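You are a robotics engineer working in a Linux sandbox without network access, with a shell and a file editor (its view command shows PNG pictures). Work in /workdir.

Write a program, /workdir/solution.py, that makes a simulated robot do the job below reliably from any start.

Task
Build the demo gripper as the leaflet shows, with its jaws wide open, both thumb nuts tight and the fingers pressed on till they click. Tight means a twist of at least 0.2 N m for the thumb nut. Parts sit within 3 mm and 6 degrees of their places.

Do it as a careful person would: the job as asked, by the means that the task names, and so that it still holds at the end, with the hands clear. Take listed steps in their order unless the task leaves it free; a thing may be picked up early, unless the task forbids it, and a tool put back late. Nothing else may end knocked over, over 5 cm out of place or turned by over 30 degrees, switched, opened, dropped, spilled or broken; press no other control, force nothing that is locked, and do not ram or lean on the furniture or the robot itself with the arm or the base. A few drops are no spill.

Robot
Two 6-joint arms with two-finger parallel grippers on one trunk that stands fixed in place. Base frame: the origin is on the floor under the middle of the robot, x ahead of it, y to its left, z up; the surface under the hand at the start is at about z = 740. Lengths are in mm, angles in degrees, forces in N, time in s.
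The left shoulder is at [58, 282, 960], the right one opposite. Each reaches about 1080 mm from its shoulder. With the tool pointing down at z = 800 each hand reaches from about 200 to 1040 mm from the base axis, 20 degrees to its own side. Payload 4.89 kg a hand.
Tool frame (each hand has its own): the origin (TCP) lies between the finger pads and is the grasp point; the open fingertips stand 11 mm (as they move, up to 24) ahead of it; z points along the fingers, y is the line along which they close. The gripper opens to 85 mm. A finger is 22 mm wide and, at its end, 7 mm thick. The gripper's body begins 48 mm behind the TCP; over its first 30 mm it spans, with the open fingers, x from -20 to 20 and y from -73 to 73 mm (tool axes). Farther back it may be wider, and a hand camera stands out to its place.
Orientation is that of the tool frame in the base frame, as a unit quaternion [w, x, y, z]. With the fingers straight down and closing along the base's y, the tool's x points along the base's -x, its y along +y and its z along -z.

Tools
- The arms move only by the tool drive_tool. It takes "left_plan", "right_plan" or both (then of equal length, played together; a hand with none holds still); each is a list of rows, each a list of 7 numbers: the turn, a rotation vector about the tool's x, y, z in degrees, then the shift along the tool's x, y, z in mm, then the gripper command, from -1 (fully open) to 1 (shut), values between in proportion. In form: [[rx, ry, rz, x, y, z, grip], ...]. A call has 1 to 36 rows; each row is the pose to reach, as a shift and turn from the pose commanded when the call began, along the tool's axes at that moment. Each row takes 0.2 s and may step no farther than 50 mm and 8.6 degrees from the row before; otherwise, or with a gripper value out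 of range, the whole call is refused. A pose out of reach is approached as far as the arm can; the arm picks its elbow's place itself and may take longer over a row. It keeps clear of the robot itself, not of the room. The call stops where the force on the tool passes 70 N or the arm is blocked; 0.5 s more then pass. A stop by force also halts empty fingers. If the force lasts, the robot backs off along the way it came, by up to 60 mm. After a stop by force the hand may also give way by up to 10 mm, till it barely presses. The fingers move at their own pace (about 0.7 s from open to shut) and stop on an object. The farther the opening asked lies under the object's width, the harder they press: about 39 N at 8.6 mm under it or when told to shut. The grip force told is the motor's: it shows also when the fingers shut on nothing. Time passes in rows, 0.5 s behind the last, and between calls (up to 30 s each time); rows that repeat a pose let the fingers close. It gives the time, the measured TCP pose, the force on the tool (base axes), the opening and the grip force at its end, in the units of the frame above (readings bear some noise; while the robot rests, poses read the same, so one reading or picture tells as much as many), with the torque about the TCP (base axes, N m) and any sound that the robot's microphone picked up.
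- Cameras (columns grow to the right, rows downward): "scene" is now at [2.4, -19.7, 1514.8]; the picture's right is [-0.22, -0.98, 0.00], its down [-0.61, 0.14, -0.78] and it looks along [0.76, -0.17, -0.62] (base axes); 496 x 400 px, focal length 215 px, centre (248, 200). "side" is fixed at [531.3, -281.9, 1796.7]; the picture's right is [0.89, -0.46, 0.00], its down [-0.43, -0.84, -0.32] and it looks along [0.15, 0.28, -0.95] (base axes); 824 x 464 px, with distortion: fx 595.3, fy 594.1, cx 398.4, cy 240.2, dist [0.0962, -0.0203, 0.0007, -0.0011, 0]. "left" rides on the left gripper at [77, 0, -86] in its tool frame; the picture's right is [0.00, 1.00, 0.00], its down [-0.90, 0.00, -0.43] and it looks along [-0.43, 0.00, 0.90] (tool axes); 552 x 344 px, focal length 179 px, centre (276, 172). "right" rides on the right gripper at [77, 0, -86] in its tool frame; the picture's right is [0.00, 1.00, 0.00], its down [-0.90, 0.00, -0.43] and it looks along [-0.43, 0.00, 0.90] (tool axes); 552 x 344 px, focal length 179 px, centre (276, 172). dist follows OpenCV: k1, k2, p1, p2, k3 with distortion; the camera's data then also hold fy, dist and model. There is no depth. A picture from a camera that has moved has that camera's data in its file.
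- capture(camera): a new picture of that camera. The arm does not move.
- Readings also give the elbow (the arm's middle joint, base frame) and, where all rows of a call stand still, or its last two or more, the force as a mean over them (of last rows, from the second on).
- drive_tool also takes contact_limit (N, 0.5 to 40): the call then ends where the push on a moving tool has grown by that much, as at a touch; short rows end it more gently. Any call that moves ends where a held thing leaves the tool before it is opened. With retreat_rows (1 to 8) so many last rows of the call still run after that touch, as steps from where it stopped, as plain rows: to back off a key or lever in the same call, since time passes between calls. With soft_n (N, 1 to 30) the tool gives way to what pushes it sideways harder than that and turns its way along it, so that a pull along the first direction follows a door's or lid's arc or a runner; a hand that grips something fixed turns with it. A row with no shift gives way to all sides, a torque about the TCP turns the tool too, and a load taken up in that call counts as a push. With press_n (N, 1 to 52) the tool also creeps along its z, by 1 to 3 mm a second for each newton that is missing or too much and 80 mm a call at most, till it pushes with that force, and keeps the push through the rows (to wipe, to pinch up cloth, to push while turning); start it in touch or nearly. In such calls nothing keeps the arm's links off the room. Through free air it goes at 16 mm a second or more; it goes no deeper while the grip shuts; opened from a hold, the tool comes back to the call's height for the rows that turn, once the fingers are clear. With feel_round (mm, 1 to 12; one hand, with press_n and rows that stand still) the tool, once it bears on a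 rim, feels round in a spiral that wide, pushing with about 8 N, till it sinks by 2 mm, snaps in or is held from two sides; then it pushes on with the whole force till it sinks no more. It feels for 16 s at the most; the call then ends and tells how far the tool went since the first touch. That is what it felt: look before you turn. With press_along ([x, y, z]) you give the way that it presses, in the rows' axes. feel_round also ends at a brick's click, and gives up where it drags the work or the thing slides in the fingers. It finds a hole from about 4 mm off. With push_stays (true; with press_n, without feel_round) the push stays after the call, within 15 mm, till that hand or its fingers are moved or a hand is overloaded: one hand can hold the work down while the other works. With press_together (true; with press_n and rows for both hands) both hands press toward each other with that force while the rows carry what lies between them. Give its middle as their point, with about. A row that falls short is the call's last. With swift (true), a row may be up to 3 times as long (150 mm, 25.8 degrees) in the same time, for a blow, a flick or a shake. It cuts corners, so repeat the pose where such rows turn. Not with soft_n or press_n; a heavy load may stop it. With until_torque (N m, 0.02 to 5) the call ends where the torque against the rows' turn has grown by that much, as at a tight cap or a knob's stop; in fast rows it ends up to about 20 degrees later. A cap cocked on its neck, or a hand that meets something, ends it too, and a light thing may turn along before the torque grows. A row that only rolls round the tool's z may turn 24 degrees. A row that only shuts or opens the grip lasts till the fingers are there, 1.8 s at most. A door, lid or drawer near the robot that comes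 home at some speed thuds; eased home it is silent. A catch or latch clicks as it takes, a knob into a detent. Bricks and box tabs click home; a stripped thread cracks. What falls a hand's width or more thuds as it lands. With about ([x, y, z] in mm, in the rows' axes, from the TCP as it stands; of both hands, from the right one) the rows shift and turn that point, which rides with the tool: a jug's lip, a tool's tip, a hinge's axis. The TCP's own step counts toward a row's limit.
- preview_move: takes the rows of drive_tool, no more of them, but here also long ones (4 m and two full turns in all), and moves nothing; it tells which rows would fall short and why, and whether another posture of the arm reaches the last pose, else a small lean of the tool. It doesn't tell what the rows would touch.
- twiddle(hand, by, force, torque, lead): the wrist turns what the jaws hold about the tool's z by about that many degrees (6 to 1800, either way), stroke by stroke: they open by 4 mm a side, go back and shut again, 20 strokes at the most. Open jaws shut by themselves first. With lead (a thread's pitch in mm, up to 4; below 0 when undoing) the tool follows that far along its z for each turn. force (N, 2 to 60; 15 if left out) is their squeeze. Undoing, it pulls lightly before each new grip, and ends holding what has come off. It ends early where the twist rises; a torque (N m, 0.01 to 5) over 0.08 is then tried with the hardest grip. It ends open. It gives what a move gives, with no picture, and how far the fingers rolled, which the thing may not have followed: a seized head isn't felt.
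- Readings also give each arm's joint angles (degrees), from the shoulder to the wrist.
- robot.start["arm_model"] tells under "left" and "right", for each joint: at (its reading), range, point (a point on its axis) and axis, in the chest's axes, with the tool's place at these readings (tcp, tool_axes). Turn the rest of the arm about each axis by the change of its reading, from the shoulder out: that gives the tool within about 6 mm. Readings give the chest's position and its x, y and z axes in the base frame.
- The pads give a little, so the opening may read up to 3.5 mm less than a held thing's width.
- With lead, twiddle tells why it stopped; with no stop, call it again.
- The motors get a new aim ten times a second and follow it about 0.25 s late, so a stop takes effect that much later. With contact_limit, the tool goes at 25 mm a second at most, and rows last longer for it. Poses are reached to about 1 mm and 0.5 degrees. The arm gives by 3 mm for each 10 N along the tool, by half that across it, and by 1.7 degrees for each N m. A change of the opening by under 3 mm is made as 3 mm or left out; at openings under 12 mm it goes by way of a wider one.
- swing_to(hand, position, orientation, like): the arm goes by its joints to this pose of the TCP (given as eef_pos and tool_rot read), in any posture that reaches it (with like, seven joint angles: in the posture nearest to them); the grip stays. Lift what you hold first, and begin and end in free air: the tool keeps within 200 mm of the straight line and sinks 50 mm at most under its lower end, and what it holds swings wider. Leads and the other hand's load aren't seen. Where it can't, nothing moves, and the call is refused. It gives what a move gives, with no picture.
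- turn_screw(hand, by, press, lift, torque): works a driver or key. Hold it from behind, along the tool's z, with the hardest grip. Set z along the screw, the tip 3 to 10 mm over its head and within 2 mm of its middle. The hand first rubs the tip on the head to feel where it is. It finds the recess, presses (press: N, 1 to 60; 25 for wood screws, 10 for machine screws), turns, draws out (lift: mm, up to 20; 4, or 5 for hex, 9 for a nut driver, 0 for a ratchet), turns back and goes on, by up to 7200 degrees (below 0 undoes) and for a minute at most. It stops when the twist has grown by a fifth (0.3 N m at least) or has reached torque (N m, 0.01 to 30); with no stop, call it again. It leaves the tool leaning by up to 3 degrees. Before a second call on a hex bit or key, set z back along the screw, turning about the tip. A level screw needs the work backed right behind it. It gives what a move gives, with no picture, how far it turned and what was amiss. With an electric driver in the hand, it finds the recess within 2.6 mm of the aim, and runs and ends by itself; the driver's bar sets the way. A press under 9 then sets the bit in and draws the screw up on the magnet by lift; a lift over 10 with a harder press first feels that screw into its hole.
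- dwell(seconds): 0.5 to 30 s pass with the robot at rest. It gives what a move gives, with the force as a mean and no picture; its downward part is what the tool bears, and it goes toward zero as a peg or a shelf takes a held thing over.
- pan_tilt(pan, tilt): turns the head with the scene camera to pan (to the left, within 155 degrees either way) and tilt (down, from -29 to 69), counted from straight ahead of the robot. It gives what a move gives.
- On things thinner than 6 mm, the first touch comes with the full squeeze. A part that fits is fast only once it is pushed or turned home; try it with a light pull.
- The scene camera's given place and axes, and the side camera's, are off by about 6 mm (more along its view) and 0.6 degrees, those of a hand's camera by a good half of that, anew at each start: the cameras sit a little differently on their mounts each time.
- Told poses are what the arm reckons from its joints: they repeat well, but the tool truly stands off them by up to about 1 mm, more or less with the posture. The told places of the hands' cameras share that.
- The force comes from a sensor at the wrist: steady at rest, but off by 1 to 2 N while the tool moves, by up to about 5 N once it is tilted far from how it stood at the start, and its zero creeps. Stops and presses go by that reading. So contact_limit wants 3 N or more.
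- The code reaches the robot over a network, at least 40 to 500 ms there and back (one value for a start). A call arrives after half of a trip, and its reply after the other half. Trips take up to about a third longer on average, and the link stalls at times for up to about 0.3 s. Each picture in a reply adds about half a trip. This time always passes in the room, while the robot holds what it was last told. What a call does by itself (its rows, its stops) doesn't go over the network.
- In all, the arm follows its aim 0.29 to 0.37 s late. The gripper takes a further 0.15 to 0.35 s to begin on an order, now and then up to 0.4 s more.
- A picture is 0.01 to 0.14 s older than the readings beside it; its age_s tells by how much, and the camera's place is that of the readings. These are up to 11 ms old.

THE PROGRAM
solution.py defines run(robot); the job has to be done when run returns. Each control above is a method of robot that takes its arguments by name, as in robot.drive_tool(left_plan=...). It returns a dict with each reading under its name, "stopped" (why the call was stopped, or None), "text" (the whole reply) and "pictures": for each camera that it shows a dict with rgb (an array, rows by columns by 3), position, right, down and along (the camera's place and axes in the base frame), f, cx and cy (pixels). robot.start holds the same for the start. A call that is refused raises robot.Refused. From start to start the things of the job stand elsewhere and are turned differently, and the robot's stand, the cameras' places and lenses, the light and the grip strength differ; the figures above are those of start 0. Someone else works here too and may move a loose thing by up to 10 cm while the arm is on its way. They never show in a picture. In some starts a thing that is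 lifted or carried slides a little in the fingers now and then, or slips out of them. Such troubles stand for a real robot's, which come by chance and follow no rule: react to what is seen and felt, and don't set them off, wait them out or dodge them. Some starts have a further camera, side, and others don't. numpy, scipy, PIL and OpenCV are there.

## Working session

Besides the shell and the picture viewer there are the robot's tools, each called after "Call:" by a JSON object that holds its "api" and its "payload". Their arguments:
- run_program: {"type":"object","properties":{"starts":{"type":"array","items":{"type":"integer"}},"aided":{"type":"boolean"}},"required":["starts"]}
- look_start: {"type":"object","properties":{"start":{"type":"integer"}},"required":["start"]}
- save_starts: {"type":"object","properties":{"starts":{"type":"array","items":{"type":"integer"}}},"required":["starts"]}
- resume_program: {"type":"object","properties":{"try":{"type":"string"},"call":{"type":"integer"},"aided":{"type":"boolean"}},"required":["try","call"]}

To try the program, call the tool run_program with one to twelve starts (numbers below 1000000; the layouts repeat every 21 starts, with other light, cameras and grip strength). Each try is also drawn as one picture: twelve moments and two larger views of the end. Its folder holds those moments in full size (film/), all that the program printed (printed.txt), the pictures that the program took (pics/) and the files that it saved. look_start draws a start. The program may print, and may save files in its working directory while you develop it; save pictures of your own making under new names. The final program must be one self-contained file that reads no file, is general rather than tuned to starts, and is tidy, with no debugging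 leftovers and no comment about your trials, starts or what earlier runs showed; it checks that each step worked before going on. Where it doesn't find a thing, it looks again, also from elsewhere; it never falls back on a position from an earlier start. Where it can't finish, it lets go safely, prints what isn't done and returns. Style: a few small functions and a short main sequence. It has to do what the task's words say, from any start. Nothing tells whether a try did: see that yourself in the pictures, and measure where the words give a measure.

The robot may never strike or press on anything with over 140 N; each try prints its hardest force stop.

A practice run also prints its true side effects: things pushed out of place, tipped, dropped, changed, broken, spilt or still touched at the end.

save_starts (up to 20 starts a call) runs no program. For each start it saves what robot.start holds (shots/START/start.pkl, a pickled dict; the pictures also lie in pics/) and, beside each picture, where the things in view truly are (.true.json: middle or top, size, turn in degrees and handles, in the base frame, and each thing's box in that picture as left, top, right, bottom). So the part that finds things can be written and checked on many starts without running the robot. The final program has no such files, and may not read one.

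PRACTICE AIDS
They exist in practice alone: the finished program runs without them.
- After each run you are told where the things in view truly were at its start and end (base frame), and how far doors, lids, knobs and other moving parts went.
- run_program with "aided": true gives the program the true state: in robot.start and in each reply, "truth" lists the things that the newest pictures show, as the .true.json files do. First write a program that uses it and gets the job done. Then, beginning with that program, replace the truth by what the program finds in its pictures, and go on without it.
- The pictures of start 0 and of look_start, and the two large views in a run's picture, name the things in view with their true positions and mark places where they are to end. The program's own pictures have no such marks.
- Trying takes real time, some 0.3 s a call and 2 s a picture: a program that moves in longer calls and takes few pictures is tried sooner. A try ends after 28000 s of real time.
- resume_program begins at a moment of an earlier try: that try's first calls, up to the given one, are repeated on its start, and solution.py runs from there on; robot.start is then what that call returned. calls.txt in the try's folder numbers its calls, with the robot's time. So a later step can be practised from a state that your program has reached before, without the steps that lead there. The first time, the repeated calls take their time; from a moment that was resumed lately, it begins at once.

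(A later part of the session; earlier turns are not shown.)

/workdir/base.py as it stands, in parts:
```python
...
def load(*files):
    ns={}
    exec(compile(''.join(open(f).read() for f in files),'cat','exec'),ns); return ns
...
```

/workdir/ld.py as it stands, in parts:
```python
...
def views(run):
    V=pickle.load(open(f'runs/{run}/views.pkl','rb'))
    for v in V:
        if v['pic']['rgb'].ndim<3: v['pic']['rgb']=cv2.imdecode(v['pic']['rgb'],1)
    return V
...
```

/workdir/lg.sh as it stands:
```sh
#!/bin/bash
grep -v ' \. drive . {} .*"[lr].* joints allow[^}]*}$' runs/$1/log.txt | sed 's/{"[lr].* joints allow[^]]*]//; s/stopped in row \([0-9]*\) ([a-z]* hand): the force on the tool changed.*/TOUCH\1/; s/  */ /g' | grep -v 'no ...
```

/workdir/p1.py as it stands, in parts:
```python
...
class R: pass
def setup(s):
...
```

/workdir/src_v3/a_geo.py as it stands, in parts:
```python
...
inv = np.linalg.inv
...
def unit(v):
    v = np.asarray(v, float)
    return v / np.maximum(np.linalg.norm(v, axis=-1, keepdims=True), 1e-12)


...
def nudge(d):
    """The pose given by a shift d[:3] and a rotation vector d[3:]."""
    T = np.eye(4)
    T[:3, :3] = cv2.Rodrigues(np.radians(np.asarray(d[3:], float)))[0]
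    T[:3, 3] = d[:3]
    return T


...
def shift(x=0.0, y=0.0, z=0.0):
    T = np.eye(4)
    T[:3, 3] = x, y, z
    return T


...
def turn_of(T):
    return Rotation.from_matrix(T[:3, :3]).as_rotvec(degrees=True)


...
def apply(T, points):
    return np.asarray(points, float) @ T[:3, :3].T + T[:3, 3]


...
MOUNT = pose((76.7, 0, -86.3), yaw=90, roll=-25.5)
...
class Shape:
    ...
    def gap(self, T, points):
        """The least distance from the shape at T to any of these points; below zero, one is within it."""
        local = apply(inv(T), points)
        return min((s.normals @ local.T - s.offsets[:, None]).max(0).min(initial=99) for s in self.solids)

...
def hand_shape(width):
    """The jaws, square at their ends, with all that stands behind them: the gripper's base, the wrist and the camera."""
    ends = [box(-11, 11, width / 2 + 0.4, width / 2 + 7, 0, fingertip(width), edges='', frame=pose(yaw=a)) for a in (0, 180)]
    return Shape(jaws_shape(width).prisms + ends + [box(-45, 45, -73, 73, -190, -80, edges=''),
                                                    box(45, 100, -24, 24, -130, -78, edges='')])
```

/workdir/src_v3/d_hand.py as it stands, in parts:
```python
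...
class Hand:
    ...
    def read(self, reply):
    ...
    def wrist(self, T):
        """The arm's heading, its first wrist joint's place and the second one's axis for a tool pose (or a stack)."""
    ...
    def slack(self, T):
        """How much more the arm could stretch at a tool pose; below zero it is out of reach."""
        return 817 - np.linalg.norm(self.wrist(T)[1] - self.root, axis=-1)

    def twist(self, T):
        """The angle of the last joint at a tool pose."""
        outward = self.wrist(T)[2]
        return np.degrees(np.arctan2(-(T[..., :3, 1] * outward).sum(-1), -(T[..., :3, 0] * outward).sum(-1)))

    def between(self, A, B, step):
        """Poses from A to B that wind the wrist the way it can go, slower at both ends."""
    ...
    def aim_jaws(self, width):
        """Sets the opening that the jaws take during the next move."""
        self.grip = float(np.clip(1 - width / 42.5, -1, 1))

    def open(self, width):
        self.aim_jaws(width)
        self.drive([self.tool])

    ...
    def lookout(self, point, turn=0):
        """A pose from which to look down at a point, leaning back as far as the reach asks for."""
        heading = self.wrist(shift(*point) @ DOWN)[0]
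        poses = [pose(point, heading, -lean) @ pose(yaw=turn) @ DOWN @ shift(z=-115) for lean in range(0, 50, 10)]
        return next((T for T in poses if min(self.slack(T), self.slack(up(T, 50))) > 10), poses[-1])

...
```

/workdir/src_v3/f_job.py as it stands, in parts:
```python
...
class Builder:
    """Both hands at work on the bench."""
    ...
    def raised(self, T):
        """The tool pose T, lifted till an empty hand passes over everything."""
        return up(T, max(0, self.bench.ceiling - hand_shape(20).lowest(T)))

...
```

```bash
cd /workdir && ./lg.sh 021_start96 | awk -F'#' '{split($2,a," "); if (a[1]>=105 && a[1]<=128) print}' | cut -c1-420; sed -n 115,126p runs/021_start96/calls.txt | cut -c1-700
```

```text
 324.7 #106 look view40 l [681.0 177.5 860.9] r[ 115.9 -137.4 0.1] TRUE bush [679.0, 180.0, 746.0] y174.0 t180
 324.7 #106 -> True 
 324.7 #106 -> <bush [679.7 179.5 751.2] r[-55.8 171.1 0. ] q0.76> 
 324.7 #106 -> Move(right <bush [679.7 179.5 751.2] r[-55.8 171.1 0. ] q0.76> w18+14 lean 8/65 twist 138/100 G[-5.9 -5.9 -16.3] r[ -8.8 -3.7 -134.8] -> [675.6 183.1 749.0] r[-10. 114. -53.6] False) 
 339.1 #110 look view41 r [694.3 177.1 810.4] r[-178.6 13.8 11.8] TRUE bush [679.0, 180.0, 746.0] y174.0 t180
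 339.1 #110 prefit [0.8 1.1 0.0] r[-0. 0. -0.] 0.78
 343.3 #112 . drive r {'contact_limit': 8} at [686.6, 178.2, 767.3] F [0.1, 0.8, 0.7] M [-0.1, -0.02, -0.01] w 32.4 g 0.0 
 345.2 #114 look view42 r [686.8 178.4 767.8] r[-178.6 13.8 11.8] TRUE bush [679.0, 179.0, 746.0] y174.0 t179
 345.2 #114 prefit [0.6 0.4 0.0] r[-0. 0. -0.] 0.64
 345.2 #114 set_down . right [675.6 183.1 749.0] r[-10. 114. -53.6]
 349.7 #116 look view43 r [665.5 190.5 776.5] r[131.6 -41.9 83.3] TRUE bush [680.0, 180.0, 762.0] y155.0 t108 INHAND [ 0.8 0.3 -0.8]
 349.7 #116 -> True [0.6 0.6 0.3] r[-0. -0.1 0. ] w17.6 
 353.5 #118 . drive r {'contact_limit': 5} at [664.7, 190.7, 761.2] F [-1.1, -0.2, 1.9] M [0.03, -0.03, 0.06] w 17.6 g 26.7 
 357.1 #120 locate . bush
 358.6 #121 . drive r {} at [724.9, 171.5, 823.7] F [55.3, -18.8, -7.9] M [0.44, 0.55, 1.93] w 33.5 g 0.0 stopped in row 1 (right hand): the force on the tool passed its limit at 369 N (the readings are from after th {'stops so far': '1, the hardest at 369 N', 'stopped in row 1 (right hand)': 'the force on the tool passed its limit at 369 N (the readings are from after the stop); the commanded pose is now the measure
 358.6 #121 !! SETBACK the right hand was stopped: stopped in row 1 (right hand): the force on the tool passed its limit at 369 N (the readings are from after the stop); the commanded pose is now the measured one
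 358.6 #121 empty_hands .
 358.6 #121 check_body .
 362.2 #122 . drive r {} at [818.2, 112.9, 867.7] F [37.3, 9.7, -9.1] M [0.36, -1.8, -1.18] w 22.7 g 0.0 stopped in row 2 (right hand): the force on the tool passed its limit at 281 N (the readings are from after th {'the right forearm leant on something, up to 332 N': '', 'hardest press of base, trunk or arm so far': '317 N', 'stops so far': '2, the hardest at 369 N', 'stopped in row 2 (right hand)': 'the force on t
 362.2 #122 !! SETBACK the right hand was stopped: stopped in row 2 (right hand): the force on the tool passed its limit at 281 N (the readings are from after the stop); the commanded pose is now the measured one
 362.2 #122 empty_hands .
 362.2 #122 check_body .
 364.0 #123 . drive r {} at [799.0, 89.9, 876.3] F [3.6, -6.8, 14.9] M [-0.29, 1.44, 0.66] w 43.6 g 0.0 stopped in row 3 (right hand): the force on the tool passed its limit at 94 N (the readings are from after the {'the right forearm leant on something, up to 237 N': '', 'hardest press of base, trunk or arm so far': '336 N', 'stops so far': '3, the hardest at 369 N', 'stopped in row 3 (right hand)': 'the force on th
 364.0 #123 !! SETBACK the right hand was stopped: stopped in row 3 (right hand): the force on the tool passed its limit at 94 N (the readings are from after the stop); the commanded pose is now the measured one
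 364.0 #123 empty_hands .
 364.0 #123 check_body .
 365.4 #124 . drive r {} at [824.3, 72.6, 884.5] F [32.7, -27.7, 30.1] M [-1.93, 2.32, 2.72] w 36.4 g 0.0 stopped in row 4 (right hand): the force on the tool passed its limit at 137 N (the readings are from after th {'the right forearm leant on something, up to 7 N': '', 'hardest press of base, trunk or arm so far': '336 N', 'stops so far': '4, the hardest at 369 N', 'stopped in row 4 (right hand)': 'the force on th
 365.4 #124 !! SETBACK the right hand was stopped: stopped in row 4 (right hand): the force on the tool passed its limit at 137 N (the readings are from after the stop); the commanded pose is now the measured one
 365.4 #124 empty_hands .
 365.4 #124 check_body .
 366.6 #125 . drive r {} at [878.2, 49.6, 894.6] F [0.3, -4.9, 2.6] M [0.48, 0.12, 0.6] w 28.4 g 0.2 stopped in row 2 (right hand): the force on the tool passed its limit at 265 N (the readings are from after th {'hardest press of base, trunk or arm so far': '336 N', 'stops so far': '5, the hardest at 369 N', 'stopped in row 2 (right hand)': 'the force on the tool passed its limit at 265 N (the readings are from afte
 366.6 #125 !! SETBACK the right hand was stopped: stopped in row 2 (right hand): the force on the tool passed its limit at 265 N (the readings are from after the stop); the commanded pose is now the measured one
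 366.6 #125 empty_hands .
 366.6 #125 check_body .
 368.2 #126 . drive r {} at [897.0, 34.4, 871.9] F [69.2, 7.1, -28.9] M [0.26, -3.23, -1.21] w 39.6 g 0.0 stopped in row 1 (right hand): the force on the tool passed its limit at 229 N (the readings are from after th {'hardest press of base, trunk or arm so far': '336 N', 'stops so far': '6, the hardest at 369 N', 'stopped in row 1 (right hand)': 'the force on the tool passed its limit at 229 N (the readings are from
 368.2 #126 !! SETBACK the right hand was stopped: stopped in row 1 (right hand): the force on the tool passed its limit at 229 N (the readings are from after the stop); the commanded pose is now the measured one
 368.2 #126 empty_hands .
 368.2 #126 check_body .
 370.5 #127 . drive r {} at [906.1, -23.8, 838.2] F [24.6, 9.3, -9.6] M [-0.34, -1.14, -0.96] w 24.5 g 0.0 stopped in row 1 (right hand): the force on the tool passed its limit at 147 N (the readings are from after th {'the right forearm leant on something, up to 114 N': '', 'hardest press of base, trunk or arm so far': '336 N', 'stops so far': '7, the hardest at 369 N', 'stopped in row 1 (right hand)': 'the force on
 370.5 #127 !! SETBACK the right hand was stopped: stopped in row 1 (right hand): the force on the tool passed its limit at 147 N (the readings are from after the stop); the commanded pose is now the measured one
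 370.5 #127 withdraw .
 370.5 #127 empty_hands .
 371.8 #128 . drive l {} at [520.7, 561.8, 996.2] F [0.0, 0.4, 0.1] M [-0.05, 0.01, 0.0] w 85.3 g 0.1 {'hardest press of base, trunk or arm so far': '336 N', 'stops so far': '7, the hardest at 369 N'}
115 349.7 s drive_tool
116 349.9 s capture
117 351.4 s drive_tool
118 353.5 s drive_tool
119 355.0 s drive_tool
120 357.1 s drive_tool
121 358.6 s drive_tool
122 362.2 s drive_tool
123 364.0 s drive_tool
124 365.4 s drive_tool
125 366.6 s drive_tool
126 368.2 s drive_tool
```

```bash
cd /workdir && cat base.py ld.py p5.py p1.py; ls; python3 -c "
import pickle
s=pickle.load(open('shots/0/start.pkl','rb'))
import pprint; pprint.pprint(s['arm_model'],width=200); print([k for k in s])"
```

```text
import runpy,pickle,cv2,numpy as np,types,sys
from ld import *
def load(*files):
    ns={}
    exec(compile(''.join(open(f).read() for f in files),'cat','exec'),ns); return ns
class FH:
    def __init__(s,d,mount=None): s.mount=d['mount'] if mount is None else mount; s.width=d['width']; s.side=d['side']; s.bias=d.get('bias',np.zeros(3))
np.set_printoptions(precision=2,suppress=True,linewidth=200)
import pickle,glob,cv2,numpy as np
def views(run):
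    V=pickle.load(open(f'runs/{run}/views.pkl','rb'))
    for v in V:
        if v['pic']['rgb'].ndim<3: v['pic']['rgb']=cv2.imdecode(v['pic']['rgb'],1)
    return V
def bgr(v): return np.ascontiguousarray(v['pic']['rgb'][...,::-1])
def sheet(ims,out,cols,sc=1,names=None):
    ims=[cv2.resize(i,None,fx=sc,fy=sc,interpolation=cv2.INTER_CUBIC) if sc!=1 else i.copy() for i in ims]
    if names:
        for i,n in zip(ims,names): cv2.putText(i,str(n),(3,14),0,0.5,(0,255,255),1)
    h=max(i.shape[0] for i in ims); w=max(i.shape[1] for i in ims)
    ims=[cv2.copyMakeBorder(i,0,h-i.shape[0],0,w-i.shape[1],0) for i in ims]
    while len(ims)%cols: ims.append(np.zeros_like(ims[0]))
    cv2.imwrite(out,np.vstack([np.hstack(ims[i:i+cols]) for i in range(0,len(ims),cols)]))
from p1 import *
rng=np.random.default_rng(0)
def job2(b,hands,k,S,p):
    out=[]
    for i in range(8):
        m=next_move(b,hands,p,S)
        if not m: out.append('NONE'); break
        if m.final: out.append('F'); break
        tip=apply(m.grasp,(0,0,fingertip(m.width)))
        out.append(f"{m.part.kind.name if m.part is not p else ''}w{m.width}:{D(m)}>{tilt_of(m.target):.0f}"+(f" tip r{np.hypot(*tip[:2]):.1f} z{tip[2]:.1f}" if k is BUSH and m.part is p else '')); m.part.pose=m.target
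        if m.part.kind.turn_between(m.target,m.part.kind.perch)<1: m.part.pose=pose((*m.target[:2,3],TABLE),yaw_of(m.target))
    return out
for n,(k,S) in enumerate(SEATS):
  if str(n) not in sys.argv[1:]: continue
  for ri,rest in enumerate(k.rests[1:]):
    res=[]
    for trial in range(3):
        b,hands=setup(int(rng.choice([0,2,4,5,6,7,8,9,11,14,15,17,18,19])))
        for k2,S2 in SEATS[:n]:
            b.built.append(Thing(k2,S2))
            if b.of(k2): b.loose.remove(b.of(k2)[0])
        b.body.shape=b.assembly()
        if not b.of(k): continue
        p=b.of(k)[0]; t=rng.uniform(0,0.5); xy=p.pose[:2,3]*(1-t)+t*b.body.pose[:2,3]
        p.pose=pose((*xy,TABLE),rng.uniform(0,360))@rest
        if KDTree(b.cloud(without=p)[:,:2]).query(p.cloud[:,:2])[0].min()<3: continue
        t0=time.time(); res.append(' '.join(job2(b,hands,k,S,p))+f' ({time.time()-t0:.0f}s)')
    print(k.name,round(tilt_of(rest)),rest[2,:3].round(1),' | '.join(res),flush=True)
from base import *
import time,json,sys
globals().update(load('src/a_geo.py','src/b_vis.py','src/c_find.py','src/d_hand.py','src/e_bench.py'))
NAMES = {'gripper body':BODY,'flanged bush':BUSH,'pinion gear':PINION,'jaw rack':RACK,'gripper cover':COVER,'thumb nut':NUT,'gripper finger':FINGER}
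class R: pass
def setup(s):
    R.start=pickle.load(open(f'shots/{s}/start.pkl','rb')); hands=[Hand(R,x) for x in('left','right')]
    th={}
    for f in glob.glob(f'shots/{s}/pics/*.true.json')+glob.glob(f'shots/{s+21}/pics/*.true.json'):
        for t in json.load(open(f))['things']:
            if t['name'] in NAMES: th[(t['name'],tuple(t['centre']))]=t
    b=Bench()
    for t in th.values():
        k=NAMES[t['name']]; T=pose((*t['centre'][:2],TABLE),t['yaw'])@shift(*{'rack':(-25,7),'finger':(-1.5,0)}.get(k.name,(0,0)))
        if any(apart(T,o.pose)<5 for o in b.things): continue
        if k is BODY: b.body=Thing(k,T)
        else: b.loose.append(Thing(k,T))
    b.mat=np.array([(590,-520),(1050,-520),(1050,520),(590,520)],np.float32)
    return b,hands
SEATS=[(BUSH,shift(z=47)),(PINION,shift(z=49)),(RACK,pose((-49,0,45))),(RACK,pose((49,0,45),180)),(COVER,shift(z=60)),(NUT,shift(0,37.1,65)),(NUT,shift(0,-37.1,65)),(FINGER,pose((-49,0,65.5))),(FINGER,pose((49,0,65.5),180))]
def D(m): 
    a=m.part.pose@m.grasp; c=m.target@m.grasp
    return f"{m.hand.side[0]}{180-tilt_of(a):.0f}/{180-tilt_of(c):.0f}"
def job(b,hands,k,S,p):
    out=[]
    for i in range(8):
        m=next_move(b,hands,p,S)
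        if not m: out.append(k.name+' NONE'); break
        if m.final: out.append(m.hand.side[0]); break
        out.append(f"{m.part.kind.name}:{D(m)}:{apart(m.part.pose,m.target):.0f}"); m.part.pose=m.target
        if m.part.kind.turn_between(m.target,m.part.kind.perch)<1: m.part.pose=pose((*m.target[:2,3],TABLE),yaw_of(m.target))
    b.loose.remove(p); return out
if __name__=='__main__':
  for s in range(21):
    b,hands=setup(s); t0=time.time(); out=[]
    for k,S in SEATS:
        out+=job(b,hands,k,S,b.of(k)[-1]) if b.of(k) else ['-']
        b.built.append(Thing(k,S)); b.body.shape=b.assembly()
    print(s,' '.join(out),round(time.time()-t0,1),flush=True)
base.py
c1.py
c2.py
c3.py
crop.py
dr1.py
dr2.py
dr3.py
dr4.py
dr5.py
e1.pkl
e1.py
e2.py
e3.py
ed.py
ex1.py
ex2.py
ex3.py
ex4.py
f2.py
g.py
g1.py
ld.py
lg.sh
lib0.py
lst.py
m1.py
m2.py
m3.py
m4.py
m5.py
mL.pkl
mL2.pkl
mL3.pkl
mR3.pkl
meas.py
mk.sh
mont.py
nuts.py
nuts2.py
nuts3.py
o1.txt
o2.txt
p1.py
p2.py
p3.py
p4.py
p5.py
pics
pk.py
q1.py
q2.py
q3.py
runs
s1.py
shapes0.py
shots
solution.py
src
src_v1
src_v2
src_v3
start0
sv.py
t1.py
up.py
v
vis.py
x0.py
x1.py
x2.py
x3.py
x5.py
x6.py
x7.py
x8.py
{'left': {'at': [0.85, 11.18, 0.0, 91.94, 103.15, 89.89, 0.94],
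          'axis': [[0.0, 0.0, -1.0], [0.0149, 0.9999, 0.0], [0.0, 0.0, 0.0], [0.0149, 0.9999, 0.0], [-0.0149, -0.9999, 0.0], [0.9999, -0.0149, 0.0006], [-0.0006, 0.002, 1.0]],
          'point': [[60.0, 420.0, 0.0], [57.9, 282.0, 0.0], [57.9, 282.0, 0.0], [142.3, 411.8, 416.9], [524.0, 406.1, 328.0], [522.1, 279.1, 328.0], [622.2, 277.4, 228.0]],
          'range': [[-170.0, 170.0], [-95.0, 112.0], [0.0, 0.0], [2.0, 164.0], [-66.0, 273.0], [-170.0, 170.0], [-175.0, 175.0]],
          'slides': [False, False, False, False, False, False, False],
          'tcp': [622.3, 277.1, 86.0],
          'tool_axes': [[-1.0, -0.0015, -0.0006], [-0.0015, 1.0, -0.002], [0.0006, -0.002, -1.0]]},
 'right': {'at': [-10.93, 7.07, 0.0, 99.26, 106.29, 90.11, -10.93],
           'axis': [[0.0, 0.0, 1.0], [0.1897, 0.9818, 0.0], [0.0, 0.0, 0.0], [0.1897, 0.9818, 0.0], [-0.1897, -0.9818, 0.0], [-0.9818, 0.1897, 0.0007], [-0.0011, -0.0018, -1.0]],
           'point': [[60.0, -420.0, 0.0], [86.2, -284.5, 0.0], [86.2, -284.5, 0.0], [112.7, -423.0, 421.8], [482.0, -494.4, 311.6], [506.1, -369.7, 311.6], [604.2, -388.9, 211.5]],
           'range': [[-170.0, 170.0], [-95.0, 112.0], [0.0, 0.0], [2.0, 164.0], [-66.0, 273.0], [-170.0, 170.0], [-175.0, 175.0]],
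           'slides': [False, False, False, False, False, False, False],
           'tcp': [604.0, -389.1, 69.5],
           'tool_axes': [[-1.0, 0.0, 0.0011], [0.0, 1.0, -0.0018], [-0.0011, -0.0018, -1.0]]}}
['stopped', 'text', 'time', 'left_eef_pos', 'left_tool_rot', 'left_contact_force', 'left_torque', 'left_grip_width', 'left_grasp_force', 'left_joint angles', 'left_elbow', 'right_eef_pos', 'right_tool_rot', 'right_contact_force', 'right_torque', 'right_grip_width', 'right_grasp_force', 'right_joint angles', 'right_elbow', 'chest position', 'chest axes', 'head pan, tilt', 'pictures', 'arm_model']
```

```bash
cd /workdir && cat > k1.py <<'EOF'
from p1 import *
b,hands=setup(0)
def FK(side,q):
    m=R.start['arm_model'][side]; T=np.eye(4)
    for a,p,ax,qq in zip(m['at'],m['point'],m['axis'],q):
        if np.linalg.norm(ax)<.5: continue
        T=T@shift(*p)@nudge([0,0,0,*(unit(ax)*(qq-a))])@shift(*-np.array(p))
    t=np.eye(4); t[:3,:3]=np.array(m['tool_axes']).T; t[:3,3]=m['tcp']
    return shift(z=960)@T@t
def IK(side,T,q):
    q=np.array(q,float)
    def err(q):
        A=FK(side,q); return np.r_[(T-A)[:3,3],3*turn_of(T@inv(A))]
    for _ in range(30):
        e=err(q)
        if np.abs(e).max()<0.01: break
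        J=np.stack([(e-err(q+0.01*np.eye(7)[i]))/0.01 for i in range(7)],1)
        q+=np.clip(J.T@np.linalg.solve(J@J.T+0.01*np.eye(6),e),-20,20)
    return q,np.abs(e).max()
if __name__=='__main__':
    h=hands[1]
    A=nudge([686.8,178.4,767.8,-178.6,13.8,11.8]); B=nudge([665.5,190.5,776.5,131.6,-41.9,83.3])
    q=R.start['arm_model']['right']['at']; h.tool=h.park
    for T in h.between(h.park,A,40)+h.between(A,B,25):
        q,e=IK('right',T,q); w=h.wrist(T)
        print(T[:3,3].round(),T[:3,2].round(2),q.round(),round(e,2),'|',round(w[0]),w[1].round(),w[2].round(2),round(h.twist(T)))
EOF
python3 k1.py | tail -32
```

```text
[ 585. -271.  909.] [ 0.02  0.05 -1.  ] [  0.  14.   0. 111. 126.  87. -67.] 0.0 | 0 [ 481. -418. 1149.] [1.   0.01 0.02] 67
[ 592. -241.  900.] [ 0.02  0.05 -1.  ] [  3.  16.   0. 109. 127.  87. -71.] 0.0 | 3 [ 497. -394. 1139.] [1.   0.06 0.02] 71
[ 599. -210.  890.] [ 0.01  0.06 -1.  ] [  6.  19.   0. 107. 127.  87. -75.] 0.0 | 6 [ 512. -369. 1130.] [0.99 0.11 0.02] 75
[ 606. -179.  880.] [ 0.    0.07 -1.  ] [  9.  22.   0. 104. 127.  86. -79.] 0.0 | 9 [ 528. -344. 1121.] [0.99 0.16 0.01] 79
[ 613. -149.  871.] [-0.01  0.07 -1.  ] [ 12.  25.   0. 101. 127.  86. -83.] 0.0 | 12 [ 545. -318. 1111.] [0.98 0.21 0.01] 83
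[ 620. -118.  861.] [-0.02  0.08 -1.  ] [ 14.  28.   0.  98. 126.  85. -88.] 0.0 | 14 [ 561. -291. 1102.] [0.97 0.25 0.  ] 88
[627. -87. 851.] [-0.03  0.08 -1.  ] [ 17.  32.   0.  94. 126.  85. -93.] 0.0 | 17 [ 577. -264. 1093.] [ 0.96  0.29 -0.01] 93
[634. -56. 842.] [-0.04  0.08 -1.  ] [ 19.  35.   0.  90. 124.  85. -98.] 0.0 | 19 [ 593. -235. 1084.] [ 0.94  0.33 -0.01] 98
[641. -26. 832.] [-0.05  0.08 -1.  ] [  21.   38.    0.   85.  123.   85. -103.] 0.0 | 21 [ 609. -206. 1075.] [ 0.93  0.36 -0.02] 103
[648.   5. 822.] [-0.07  0.08 -0.99] [  23.   42.    0.   80.  120.   85. -108.] 0.0 | 23 [ 625. -176. 1066.] [ 0.92  0.4  -0.03] 108
[655.  36. 813.] [-0.08  0.07 -0.99] [  25.   46.    0.   75.  118.   84. -113.] 0.0 | 25 [ 641. -145. 1058.] [ 0.9   0.43 -0.04] 113
[661.  66. 803.] [-0.09  0.06 -0.99] [  27.   50.    0.   68.  115.   84. -118.] 0.0 | 27 [ 656. -114. 1049.] [ 0.89  0.46 -0.05] 118
[668.  97. 793.] [-0.1   0.05 -0.99] [  29.   54.    0.   61.  112.   84. -123.] 0.01 | 29 [ 671.  -81. 1040.] [ 0.87  0.48 -0.07] 124
[675. 128. 784.] [-0.12  0.04 -0.99] [  31.   59.    0.   53.  108.   85. -129.] 0.0 | 31 [ 686.  -48. 1032.] [ 0.86  0.51 -0.08] 129
[682. 158. 774.] [-0.12  0.03 -0.99] [  32.   65.    0.   43.  102.   85. -134.] 0.0 | 32 [ 700.  -15. 1023.] [ 0.84  0.53 -0.09] 134
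[686. 174. 769.] [-0.13  0.02 -0.99] [  33.   68.    0.   37.   99.   85. -137.] 0.01 | 33 [ 707.    2. 1019.] [ 0.83  0.54 -0.1 ] 137
[687. 178. 768.] [-0.13  0.02 -0.99] [  33.   69.    0.   35.   98.   85. -138.] 0.0 | 33 [ 709.    7. 1018.] [ 0.83  0.55 -0.1 ] 138
[686. 179. 768.] [-0.09  0.01 -1.  ] [  34.   68.    0.   38.  102.   86. -137.] 0.0 | 34 [ 700.    9. 1016.] [ 0.83  0.56 -0.07] 137
[685. 180. 769.] [ 0.   -0.01 -1.  ] [  35.   65.    0.   44.  109.   90. -133.] 0.0 | 35 [ 679.   14. 1011.] [ 0.82  0.57 -0.  ] 133
[683. 181. 769.] [ 0.09 -0.03 -0.99] [  36.   63.    0.   48.  115.   95. -130.] 0.01 | 36 [ 659.   21. 1004.] [0.8  0.59 0.06] 130
[681. 182. 770.] [ 0.18 -0.06 -0.98] [  38.   62.    0.   52.  120.   99. -127.] 0.01 | 38 [640.  30. 997.] [0.79 0.61 0.11] 127
[680. 182. 771.] [ 0.27 -0.1  -0.96] [  39.   62.    0.   54.  125.  104. -124.] 0.0 | 39 [622.  40. 987.] [0.76 0.63 0.15] 124
[678. 183. 771.] [ 0.35 -0.14 -0.92] [  41.   62.    0.   56.  129.  110. -121.] 0.0 | 41 [606.  52. 977.] [0.74 0.64 0.19] 121
[676. 184. 772.] [ 0.43 -0.19 -0.88] [  42.   62.    0.   57.  132.  115. -119.] 0.0 | 42 [591.  64. 965.] [0.72 0.66 0.21] 119
[675. 185. 773.] [ 0.5  -0.23 -0.83] [  44.   63.    0.   57.  134.  121. -116.] 0.0 | 44 [577.  78. 952.] [0.7  0.68 0.23] 116
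[673. 186. 773.] [ 0.56 -0.28 -0.78] [  45.   65.    0.   57.  135.  127. -114.] 0.0 | 45 [565.  92. 938.] [0.68 0.69 0.24] 114
[671. 187. 774.] [ 0.61 -0.34 -0.71] [  47.   66.    0.   56.  136.  133. -111.] 0.0 | 47 [554. 106. 923.] [0.66 0.71 0.24] 111
[670. 188. 775.] [ 0.66 -0.39 -0.64] [  48.   68.    0.   54.  136.  139. -108.] 0.0 | 48 [545. 120. 907.] [0.65 0.72 0.23] 108
[668. 189. 775.] [ 0.7  -0.44 -0.57] [  49.   71.    0.   52.  135.  145. -105.] 0.0 | 49 [537. 134. 891.] [0.64 0.74 0.21] 105
[667. 190. 776.] [ 0.72 -0.49 -0.48] [  50.   73.    0.   49.  132.  151. -102.] 0.01 | 50 [531. 147. 876.] [0.63 0.76 0.17] 102
[666. 190. 776.] [ 0.73 -0.52 -0.44] [  51.   74.    0.   48.  130.  154. -100.] 0.0 | 51 [529. 154. 868.] [0.63 0.77 0.15] 100
[666. 190. 776.] [ 0.74 -0.52 -0.43] [ 51.  75.   0.  47. 130. 154. -99.] 0.0 | 51 [529. 156. 866.] [0.63 0.77 0.14] 99
```

```bash
cd /workdir && cat > solution.py <<'EOF'
def run(robot):
    print(robot.start['text'][:1500])
EOF
sed -n 1,3p runs/021_start96/calls.txt; ls runs/021_start96/film
```

```text
1 3.6 s drive_tool
2 7.9 s drive_tool
3 8.1 s capture
00_0s.png
01_25s.png
02_61s.png
03_78s.png
04_94s.png
05_119s.png
06_142s.png
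07_176s.png
08_214s.png
09_281s.png
10_350s.png
11_389s.png
```

Call:
{"api": "resume_program", "payload": {"try": "021_start96", "call": 120}}

```text
start 96: the program ran to its end; ended at 357 s after 0 calls; force stops 0; side effects: none; picture: runs/022_start96/film.png
truly, at the start (base frame, mm): gripper body middle [901.0, 104.0, 779.0], turned 152.0 degrees; flanged bush middle [729.0, 191.0, 746.0], turned 18.0 degrees; pinion gear middle [720.0, -126.0, 745.0], turned 87.0 degrees; jaw rack middle [672.0, 95.0, 759.0], turned -5.0 degrees; jaw rack middle [875.0, -18.0, 759.0], turned 177.0 degrees; gripper cover middle [839.0, 283.0, 750.0], turned -153.0 degrees; thumb nut middle [771.0, -168.0, 747.0], turned -138.0 degrees; gripper finger middle [743.0, -52.0, 771.0], turned -73.0 degrees; thumb nut middle [695.0, 42.0, 747.0], turned 170.0 degrees; gripper finger middle [703.0, -230.0, 771.0], turned 118.0 degrees
truly, at the end (base frame, mm): gripper body middle [836.0, 123.0, 779.0], turned 152.0 degrees; flanged bush middle [677.0, 176.0, 747.0], turned 90.0 degrees; pinion gear middle [720.0, -126.0, 745.0], turned 87.0 degrees; jaw rack middle [672.0, 95.0, 759.0], turned -5.0 degrees; jaw rack middle [875.0, -18.0, 759.0], turned 177.0 degrees; gripper cover middle [839.0, 283.0, 750.0], turned -153.0 degrees; thumb nut middle [771.0, -168.0, 747.0], turned -138.0 degrees; gripper finger middle [743.0, -52.0, 771.0], turned -73.0 degrees; thumb nut middle [695.0, 42.0, 747.0], turned 170.0 degrees; gripper finger middle [703.0, -230.0, 771.0], turned 118.0 degrees
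time: 357.1
left_eef_pos: [518.5, 561.0, 998.6]
left_tool_rot: [0.004, -0.003, 1.0, -0.001]
left_contact_force: [0.1, -0.4, 0.0]
left_torque: [0.07, 0.01, 0.02]
left_grip_width: 85.3
left_grasp_force: 0.0
left_joint angles: [-33.5, -0.7, 0.0, 112.4, 112.0, 89.7, -33.1]
left_elbow: [59.0, 410.8, 1385.0]
right_eef_pos: [665.2, 190.7, 852.3]
right_tool_rot: [0.16, 0.806, -0.253, 0.51]
right_contact_force: [-1.0, 0.4, -1.3]
right_torque: [-0.08, -0.1, 0.01]
right_grip_width: 25.6
right_grasp_force: 0.0
right_joint angles: [50.9, 67.7, 0.0, 49.9, 126.4, 154.4, -99.8]
right_elbow: [303.0, -111.0, 1121.9]
right joints allow a turn about the tool's z of: [270.0, -70.0]
chest position: [0.1, -0.0, 960.0]
chest axes: [[1.0, 0.0, 0.0], [0.0, 1.0, 0.0], [0.0, 0.0, 1.0]]
head pan, tilt: [0.7, 43.6]
```

```bash
cd /workdir && cat > src/x_t96.py <<'EOF'

def run(robot):
    np.set_printoptions(precision=1, suppress=True, linewidth=200)
    b = Builder(robot); h = b.hands[1]; h.aim_jaws(85)
    goal = b.raised(h.lookout(np.array([677, 183, 750.])))
    goals = b.raised(h.tool), b.raised(goal), goal
    poses = [T for A, B in zip((h.tool, *goals), goals) for T in h.between(A, B, 40)]
    back = inv(h.tool)
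    rows = [[*map(float, turn_of(back @ T)), *map(float, (back @ T)[:3, 3]), float(h.grip)] for T in poses]
    for r, T in zip(rows, poses): print(np.array(r), T[:3, 3], T[:3, 2].round(2), round(h.twist(T)), round(h.slack(T)))
    print(robot.preview_move(right_plan=rows)['text'][:900])
    for T in poses:
        back = inv(h.tool)
        o = robot.drive_tool(right_plan=[[*map(float, turn_of(back @ T)), *map(float, (back @ T)[:3, 3]), float(h.grip)]])
        h.read(o); print(o['right_joint angles'], o['right_eef_pos'], o['stopped'])
        if o['stopped']: break
EOF
./mk.sh src/x_t96.py; cat mk.sh
```

```text
1642 solution.py
#!/bin/bash
cd /workdir; cat src/a_geo.py src/b_vis.py src/c_find.py src/d_hand.py src/e_bench.py src/f_job.py "$@" > solution.py; python3 -c "import runpy; runpy.run_path('solution.py')"; wc -l solution.py
```

Call:
{"api": "resume_program", "payload": {"try": "021_start96", "call": 120}}

```text
start 96: the program ran to its end; ended at 360 s after 2 calls; force stops 1, the hardest at 355 N; side effects: pressed on gripper bench with the arm or base; picture: runs/023_start96/film.png
truly, at the start (base frame, mm): gripper body middle [901.0, 104.0, 779.0], turned 152.0 degrees; flanged bush middle [729.0, 191.0, 746.0], turned 18.0 degrees; pinion gear middle [720.0, -126.0, 745.0], turned 87.0 degrees; jaw rack middle [672.0, 95.0, 759.0], turned -5.0 degrees; jaw rack middle [875.0, -18.0, 759.0], turned 177.0 degrees; gripper cover middle [839.0, 283.0, 750.0], turned -153.0 degrees; thumb nut middle [771.0, -168.0, 747.0], turned -138.0 degrees; gripper finger middle [743.0, -52.0, 771.0], turned -73.0 degrees; thumb nut middle [695.0, 42.0, 747.0], turned 170.0 degrees; gripper finger middle [703.0, -230.0, 771.0], turned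 118.0 degrees
truly, at the end (base frame, mm): gripper body middle [836.0, 123.0, 779.0], turned 152.0 degrees; flanged bush middle [677.0, 176.0, 747.0], turned 90.0 degrees; pinion gear middle [720.0, -126.0, 745.0], turned 87.0 degrees; jaw rack middle [672.0, 95.0, 759.0], turned -5.0 degrees; jaw rack middle [875.0, -18.0, 759.0], turned 177.0 degrees; gripper cover middle [839.0, 283.0, 750.0], turned -153.0 degrees; thumb nut middle [771.0, -168.0, 747.0], turned -138.0 degrees; gripper finger middle [743.0, -52.0, 771.0], turned -73.0 degrees; thumb nut middle [695.0, 42.0, 747.0], turned 170.0 degrees; gripper finger middle [703.0, -230.0, 771.0], turned 118.0 degrees; leaflet middle [1129.0, -3.0, 873.0], turned -92.0 degrees
] [666.9 189.6 854.1] [ 0.5 -0.6 -0.6] 73 20
[-17.5 -11.8  10.1   3.2  -0.1   1.3  -1. ] [667.4 189.3 854.6] [ 0.5 -0.7 -0.6] 68 4
[-21.2 -14.4  12.9   3.9  -0.1   1.6  -1. ] [667.8 189.  855.2] [ 0.4 -0.7 -0.6] 64 -10
[-24.7 -17.   15.9   4.7  -0.1   1.9  -1. ] [668.3 188.7 855.7] [ 0.3 -0.7 -0.7] 60 -22
[-28.1 -19.5  19.1   5.4  -0.1   2.2  -1. ] [668.8 188.3 856.2] [ 0.2 -0.7 -0.7] 57 -32
[-31.4 -22.   22.5   6.1  -0.1   2.5  -1. ] [669.3 188.  856.7] [ 0.2 -0.6 -0.7] 54 -40
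[-34.6 -24.3  26.    6.8  -0.2   2.8  -1. ] [669.8 187.7 857.3] [ 0.1 -0.6 -0.8] 51 -46
[-37.6 -26.6  29.8   7.6  -0.2   3.1  -1. ] [670.3 187.4 857.8] [ 0.1 -0.6 -0.8] 48 -50
[-40.4 -28.9  33.7   8.3  -0.2   3.5  -1. ] [670.8 187.1 858.3] [ 0.  -0.6 -0.8] 45 -52
[-43.1 -30.9  37.8   9.   -0.2   3.8  -1. ] [671.3 186.7 858.9] [-0.  -0.5 -0.8] 42 -52
[-45.6 -32.9  42.1   9.8  -0.2   4.1  -1. ] [671.8 186.4 859.4] [-0.1 -0.5 -0.9] 40 -50
[-48.  -34.8  46.5  10.5  -0.3   4.4  -1. ] [672.3 186.1 859.9] [-0.1 -0.4 -0.9] 37 -46
[-50.2 -36.4  51.1  11.2  -0.3   4.7  -1. ] [672.8 185.8 860.4] [-0.1 -0.4 -0.9] 34 -40
[-52.2 -38.   55.9  11.9  -0.3   5.   -1. ] [673.2 185.4 861. ] [-0.1 -0.3 -0.9] 30 -33
[-54.  -39.3  60.8  12.7  -0.3   5.3  -1. ] [673.7 185.1 861.5] [-0.1 -0.3 -0.9] 27 -25
[-55.7 -40.5  65.8  13.4  -0.3   5.6  -1. ] [674.2 184.8 862. ] [-0.1 -0.2 -1. ] 23 -15
[-57.1 -41.5  71.   14.1  -0.3   5.9  -1. ] [674.7 184.5 862.5] [-0.1 -0.2 -1. ] 20 -5
[-58.3 -42.2  76.2  14.9  -0.4   6.2  -1. ] [675.2 184.2 863.1] [-0.1 -0.1 -1. ] 16 7
[-59.4 -42.7  81.6  15.6  -0.4   6.5  -1. ] [675.7 183.8 863.6] [-0.1 -0.1 -1. ] 12 19
[-60.1 -43.   87.1  16.3  -0.4   6.8  -1. ] [676.2 183.5 864.1] [-0.1 -0.1 -1. ] 7 31
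[-60.7 -43.   92.7  17.   -0.4   7.1  -1. ] [676.7 183.2 864.7] [-0. -0. -1.] 3 43
[-60.9 -42.9  95.5  17.4  -0.4   7.2  -1. ] [676.9 183.  864.9] [-0. -0. -1.] 1 49
[-61.  -42.9  96.3  17.5  -0.4   7.3  -1. ] [677. 183. 865.] [ 0.  0. -1.] 0 51
[-61.  -42.9  96.3  17.5  -0.4   7.3  -1. ] [677. 183. 865.] [ 0.  0. -1.] 0 51
right hand would fall short: row 8, 9, 10, 11, 12, 13, 14, 15, 16, 17, 18, 19, 20, 21, 22, 23, 24, 25 (row 8: joint 3 at its end (1 is at the shoulder); short by 3.0 mm and 8.0 degrees; another posture of the arm reaches the last pose)
[48.3, 90.4, 0.0, 23.4, 123.2, 172.8, -77.9] [725.3, 169.2, 790.1] stopped in row 1 (right hand): the force on the tool passed its limit at 355 N (the readings are from after the stop); the commanded pose is now the measured one
```

```bash
cd /workdir && head -8 runs/023_start96/printed.txt; tail -3 runs/023_start96/calls.txt
```

```text
[ 0.  0. -0.  0. -0. -0. -1.] [665.2 190.7 852.3] [ 0.7 -0.5 -0.4] 100 76
[-1.7 -1.1  0.8  0.3 -0.   0.1 -1. ] [665.4 190.6 852.5] [ 0.7 -0.5 -0.5] 96 70
[-5.8 -3.8  2.8  1.  -0.   0.4 -1. ] [665.9 190.3 853. ] [ 0.7 -0.6 -0.5] 87 54
[-9.8 -6.5  5.   1.8 -0.   0.7 -1. ] [666.4 189.9 853.6] [ 0.6 -0.6 -0.5] 79 36
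[-13.7  -9.1   7.4   2.5  -0.1   1.   -1. ] [666.9 189.6 854.1] [ 0.5 -0.6 -0.6] 73 20
[-17.5 -11.8  10.1   3.2  -0.1   1.3  -1. ] [667.4 189.3 854.6] [ 0.5 -0.7 -0.6] 68 4
[-21.2 -14.4  12.9   3.9  -0.1   1.6  -1. ] [667.8 189.  855.2] [ 0.4 -0.7 -0.6] 64 -10
[-24.7 -17.   15.9   4.7  -0.1   1.9  -1. ] [668.3 188.7 855.7] [ 0.3 -0.7 -0.7] 60 -22
120 357.1 s drive_tool
121 357.3 s preview_move
122 359.1 s drive_tool
```

View /workdir/runs/023_start96/film.png

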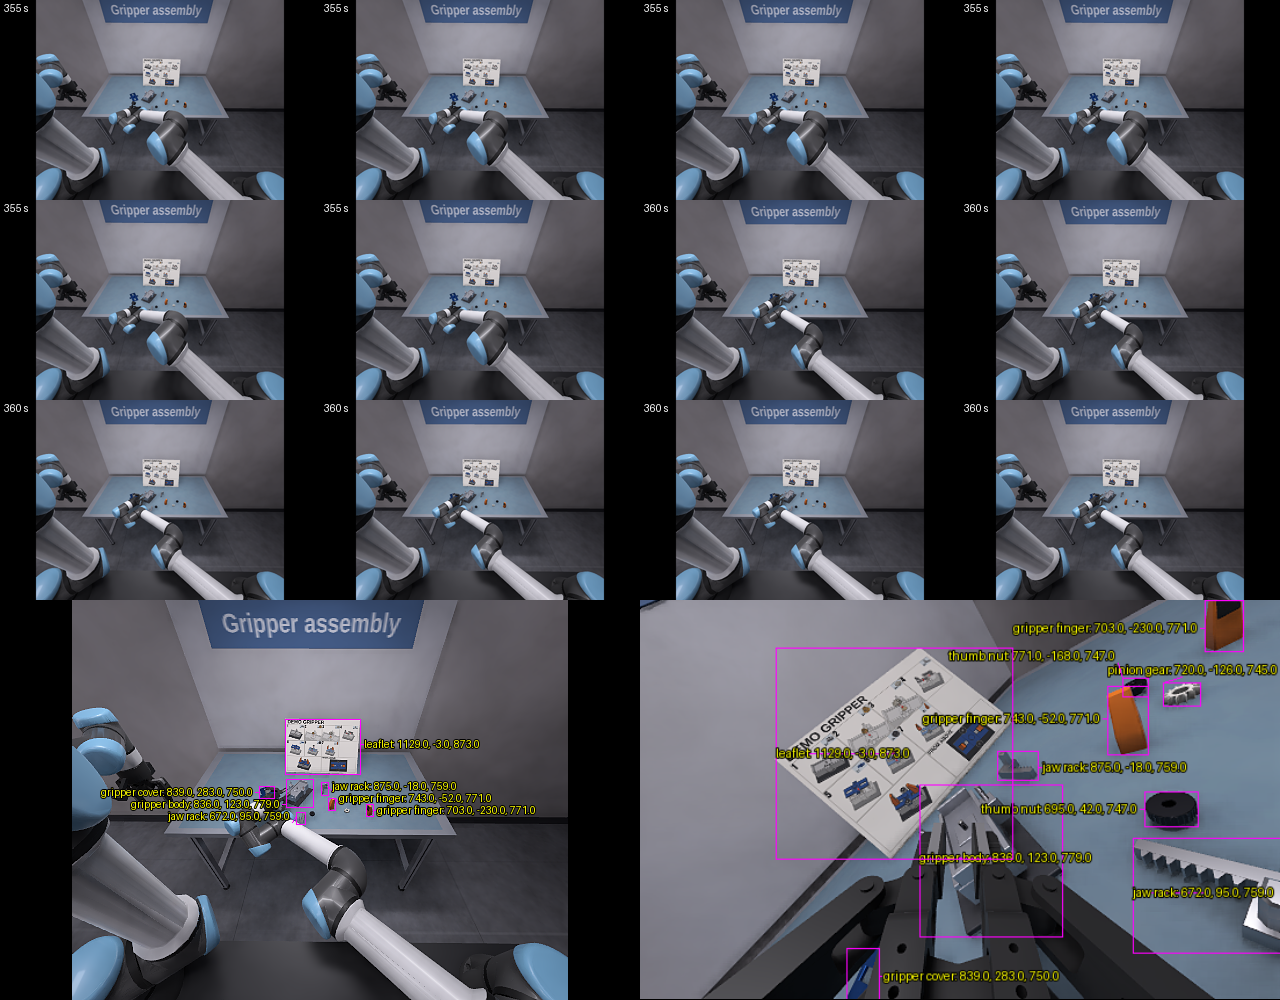

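```bash
cd /workdir && cat > k2.py <<'EOF'
from k1 import *
import os
rows=[]
for f in sorted(glob.glob('runs/0[012]*/views.pkl')):
    if int(f[5:8])<8: continue
    try: V=pickle.load(open(f,'rb'))
    except Exception: continue
    for i,v in enumerate(V):
        p=v['pic']; T=shift(*p['position']); T[:3,:3]=Rotation.from_matrix(np.c_[p['right'],p['down'],p['along']]).as_matrix(); T=T@inv(MOUNT)
        h=hands[v['side']=='right']; hd,j,o=h.wrist(T); ac=np.array([-np.sin(np.radians(hd)),np.cos(np.radians(hd)),0])
        side=np.degrees(np.arcsin(h.sign*T[:3,2]@ac)); fw=np.degrees(np.arcsin(o[2]))
        arm=np.array([j+d*unit(h.root-j) for d in range(0,301,30)]); loc=apply(inv(T),arm)
        k=(loc[:,2]>-170)&(loc[:,2]<60); rad=np.hypot(loc[k,0],loc[k,1]).min(initial=999)
        rows.append((side,fw,rad,hand_shape(85).gap(T,arm),f[5:-10],i))
print(len(rows))
for k,name in enumerate(('side','fw','rad','gap')):
    r=sorted(rows,key=lambda x:x[k])
    print(name); 
    for x in r[:10]+(r[-10:] if k<2 else []): print('  ',np.round(x[:4]),x[4],x[5])
EOF
python3 k2.py
```

```text
10230
side
   [-64. -30. 999.  99.] 021_start92 242
   [-63. -33. 999.  99.] 017_start75 96
   [-61. -40. 999.  99.] 021_start98 224
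   [-59. -17. 999.  99.] 021_start97 129
   [-57.  25. 999.  99.] 021_start97 134
   [-56. -38. 999.  99.] 015_start62 147
   [-56. -47. 999.  99.] 014_start52 265
   [-54. -42. 999.  99.] 015_start62 146
   [-54.  31. 999.  99.] 021_start97 135
   [-53. -41. 999.  99.] 018_start87 70
   [ 53.   5. 129.  35.] 015_start58 103
   [ 59. -11. 121.  43.] 021_start92 119
   [ 60.   2. 121.  29.] 021_start94 74
   [ 60.   6. 120.  35.] 021_start94 75
   [ 60.  -6. 120.  33.] 021_start92 120
   [ 62.  21. 118.  41.] 018_start81 203
   [ 63.  14. 117.  38.] 018_start81 202
   [ 64. -25. 116.  36.] 015_start62 167
   [ 64.   8. 116.  33.] 021_start96 43
   [ 66.  19. 114.  38.] 021_start94 69
fw
   [-30. -60. 290.  96.] 017_start80 177
   [-31. -59. 294.  99.] 017_start80 178
   [-49. -55. 999.  99.] 015_start62 121
   [-56. -47. 999.  99.] 014_start52 265
   [-50. -47. 999.  99.] 018_start81 221
   [  1. -45. 222.  60.] 013_start43 53
   [  1. -45. 220.  60.] 013_start43 52
   [-52. -44. 999.  99.] 018_start81 222
   [-48. -42. 999.  99.] 021_start92 110
   [-54. -42. 999.  99.] 015_start62 146
   [  3.  45. 999.  67.] 011_start11 68
   [  1.  45. 999.  61.] 015_start62 148
   [  1.  45. 999.  63.] 017_start75 101
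   [ -1.  45. 999.  59.] 017_start75 192
   [  9.  45. 999.  73.] 021_start94 67
   [  2.  45. 999.  64.] 017_start75 102
   [ -2.  45. 999.  59.] 018_start81 223
   [  8.  45. 999.  72.] 021_start94 68
   [ 28.  58. 999.  64.] 018_start86 93
   [ 27.  58. 999.  65.] 018_start86 94
rad
   [ 66.  19. 114.  38.] 021_start94 69
   [ 64.   8. 116.  33.] 021_start96 43
   [ 64. -25. 116.  36.] 015_start62 167
   [ 63.  14. 117.  38.] 018_start81 202
   [ 62.  21. 118.  41.] 018_start81 203
   [ 60.  -6. 120.  33.] 021_start92 120
   [ 60.   6. 120.  35.] 021_start94 75
   [ 60.   2. 121.  29.] 021_start94 74
   [ 59. -11. 121.  43.] 021_start92 119
   [ 53.   5. 129.  35.] 015_start58 103
gap
   [ 49. -23. 134.  26.] 020_start87 45
   [ 49. -20. 133.  28.] 020_start87 46
   [ 60.   2. 121.  29.] 021_start94 74
   [ 64.   8. 116.  33.] 021_start96 43
   [ 60.  -6. 120.  33.] 021_start92 120
   [ 60.   6. 120.  35.] 021_start94 75
   [ 53.   5. 129.  35.] 015_start58 103
   [ 53.   5. 129.  35.] 015_start58 91
   [ 64. -25. 116.  36.] 015_start62 167
   [ 52.   6. 129.  36.] 015_start58 109
```

```bash
cd /workdir && cat > solution.py <<'EOF'
def run(robot):
    for w in (25.6, 25.6, 32, 40, 48, 56, 64, 72, 80, 85):
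        o = robot.drive_tool(right_plan=[[0, 0, 0, 0, 0, 0, 1 - w / 42.5]])
        print(w, o['right_joint angles'], o['right_eef_pos'], o['right_contact_force'], o['right_grip_width'], o['stopped'])
        if o['stopped']: break
EOF
```

```text
(no output)
```

Call:
{"api": "resume_program", "payload": {"try": "021_start96", "call": 120}}

```text
start 96: the program ran to its end; ended at 369 s after 7 calls; force stops 1, the hardest at 350 N; side effects: gripper rack0 is still touched; pressed on gripper bench with the arm or base; picture: runs/024_start96/film.png
truly, at the start (base frame, mm): gripper body middle [901.0, 104.0, 779.0], turned 152.0 degrees; flanged bush middle [729.0, 191.0, 746.0], turned 18.0 degrees; pinion gear middle [720.0, -126.0, 745.0], turned 87.0 degrees; jaw rack middle [672.0, 95.0, 759.0], turned -5.0 degrees; jaw rack middle [875.0, -18.0, 759.0], turned 177.0 degrees; gripper cover middle [839.0, 283.0, 750.0], turned -153.0 degrees; thumb nut middle [771.0, -168.0, 747.0], turned -138.0 degrees; gripper finger middle [743.0, -52.0, 771.0], turned -73.0 degrees; thumb nut middle [695.0, 42.0, 747.0], turned 170.0 degrees; gripper finger middle [703.0, -230.0, 771.0], turned 118.0 degrees
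truly, at the end (base frame, mm): gripper body middle [836.0, 123.0, 779.0], turned 152.0 degrees; flanged bush middle [677.0, 176.0, 747.0], turned 90.0 degrees; pinion gear middle [720.0, -126.0, 745.0], turned 87.0 degrees; jaw rack middle [672.0, 95.0, 759.0], turned -5.0 degrees; jaw rack middle [875.0, -18.0, 759.0], turned 177.0 degrees; gripper cover middle [839.0, 283.0, 750.0], turned -153.0 degrees; thumb nut middle [771.0, -168.0, 747.0], turned -138.0 degrees; gripper finger middle [743.0, -52.0, 771.0], turned -73.0 degrees; thumb nut middle [695.0, 42.0, 747.0], turned 170.0 degrees; gripper finger middle [703.0, -230.0, 771.0], turned 118.0 degrees; leaflet middle [1129.0, -3.0, 873.0], turned -92.0 degrees
25.6 [50.9, 67.7, 0.0, 49.9, 126.4, 154.4, -99.8] [665.2, 190.7, 852.1] [-0.9, 0.4, -1.4] 25.6 None
25.6 [50.9, 67.7, 0.0, 49.9, 126.4, 154.4, -99.8] [665.2, 190.7, 852.1] [-1.1, 0.5, -1.5] 25.6 None
32 [50.9, 67.7, 0.0, 49.9, 126.4, 154.4, -99.8] [665.2, 190.7, 852.1] [-1.1, 0.4, -1.6] 31.7 None
40 [50.9, 67.7, 0.0, 49.9, 126.4, 154.4, -99.8] [665.2, 190.7, 852.1] [-0.9, 0.5, -1.4] 39.6 None
48 [50.9, 67.7, 0.0, 49.9, 126.4, 154.4, -99.8] [665.2, 190.7, 852.1] [-0.8, 0.5, -1.5] 47.5 None
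56 [50.9, 68.0, 0.0, 49.8, 126.8, 154.7, -99.5] [665.8, 190.5, 850.5] [8.4, 4.3, -3.1] 55.1 None
64 [47.4, 100.2, 0.0, 3.0, 146.7, 172.2, -106.6] [737.6, 163.8, 848.1] [58.9, -0.6, -12.8] 11.2 stopped in row 1 (right hand): the force on the tool passed its limit at 350 N (the readings are from after the stop); the commanded pose is now the measured one
```

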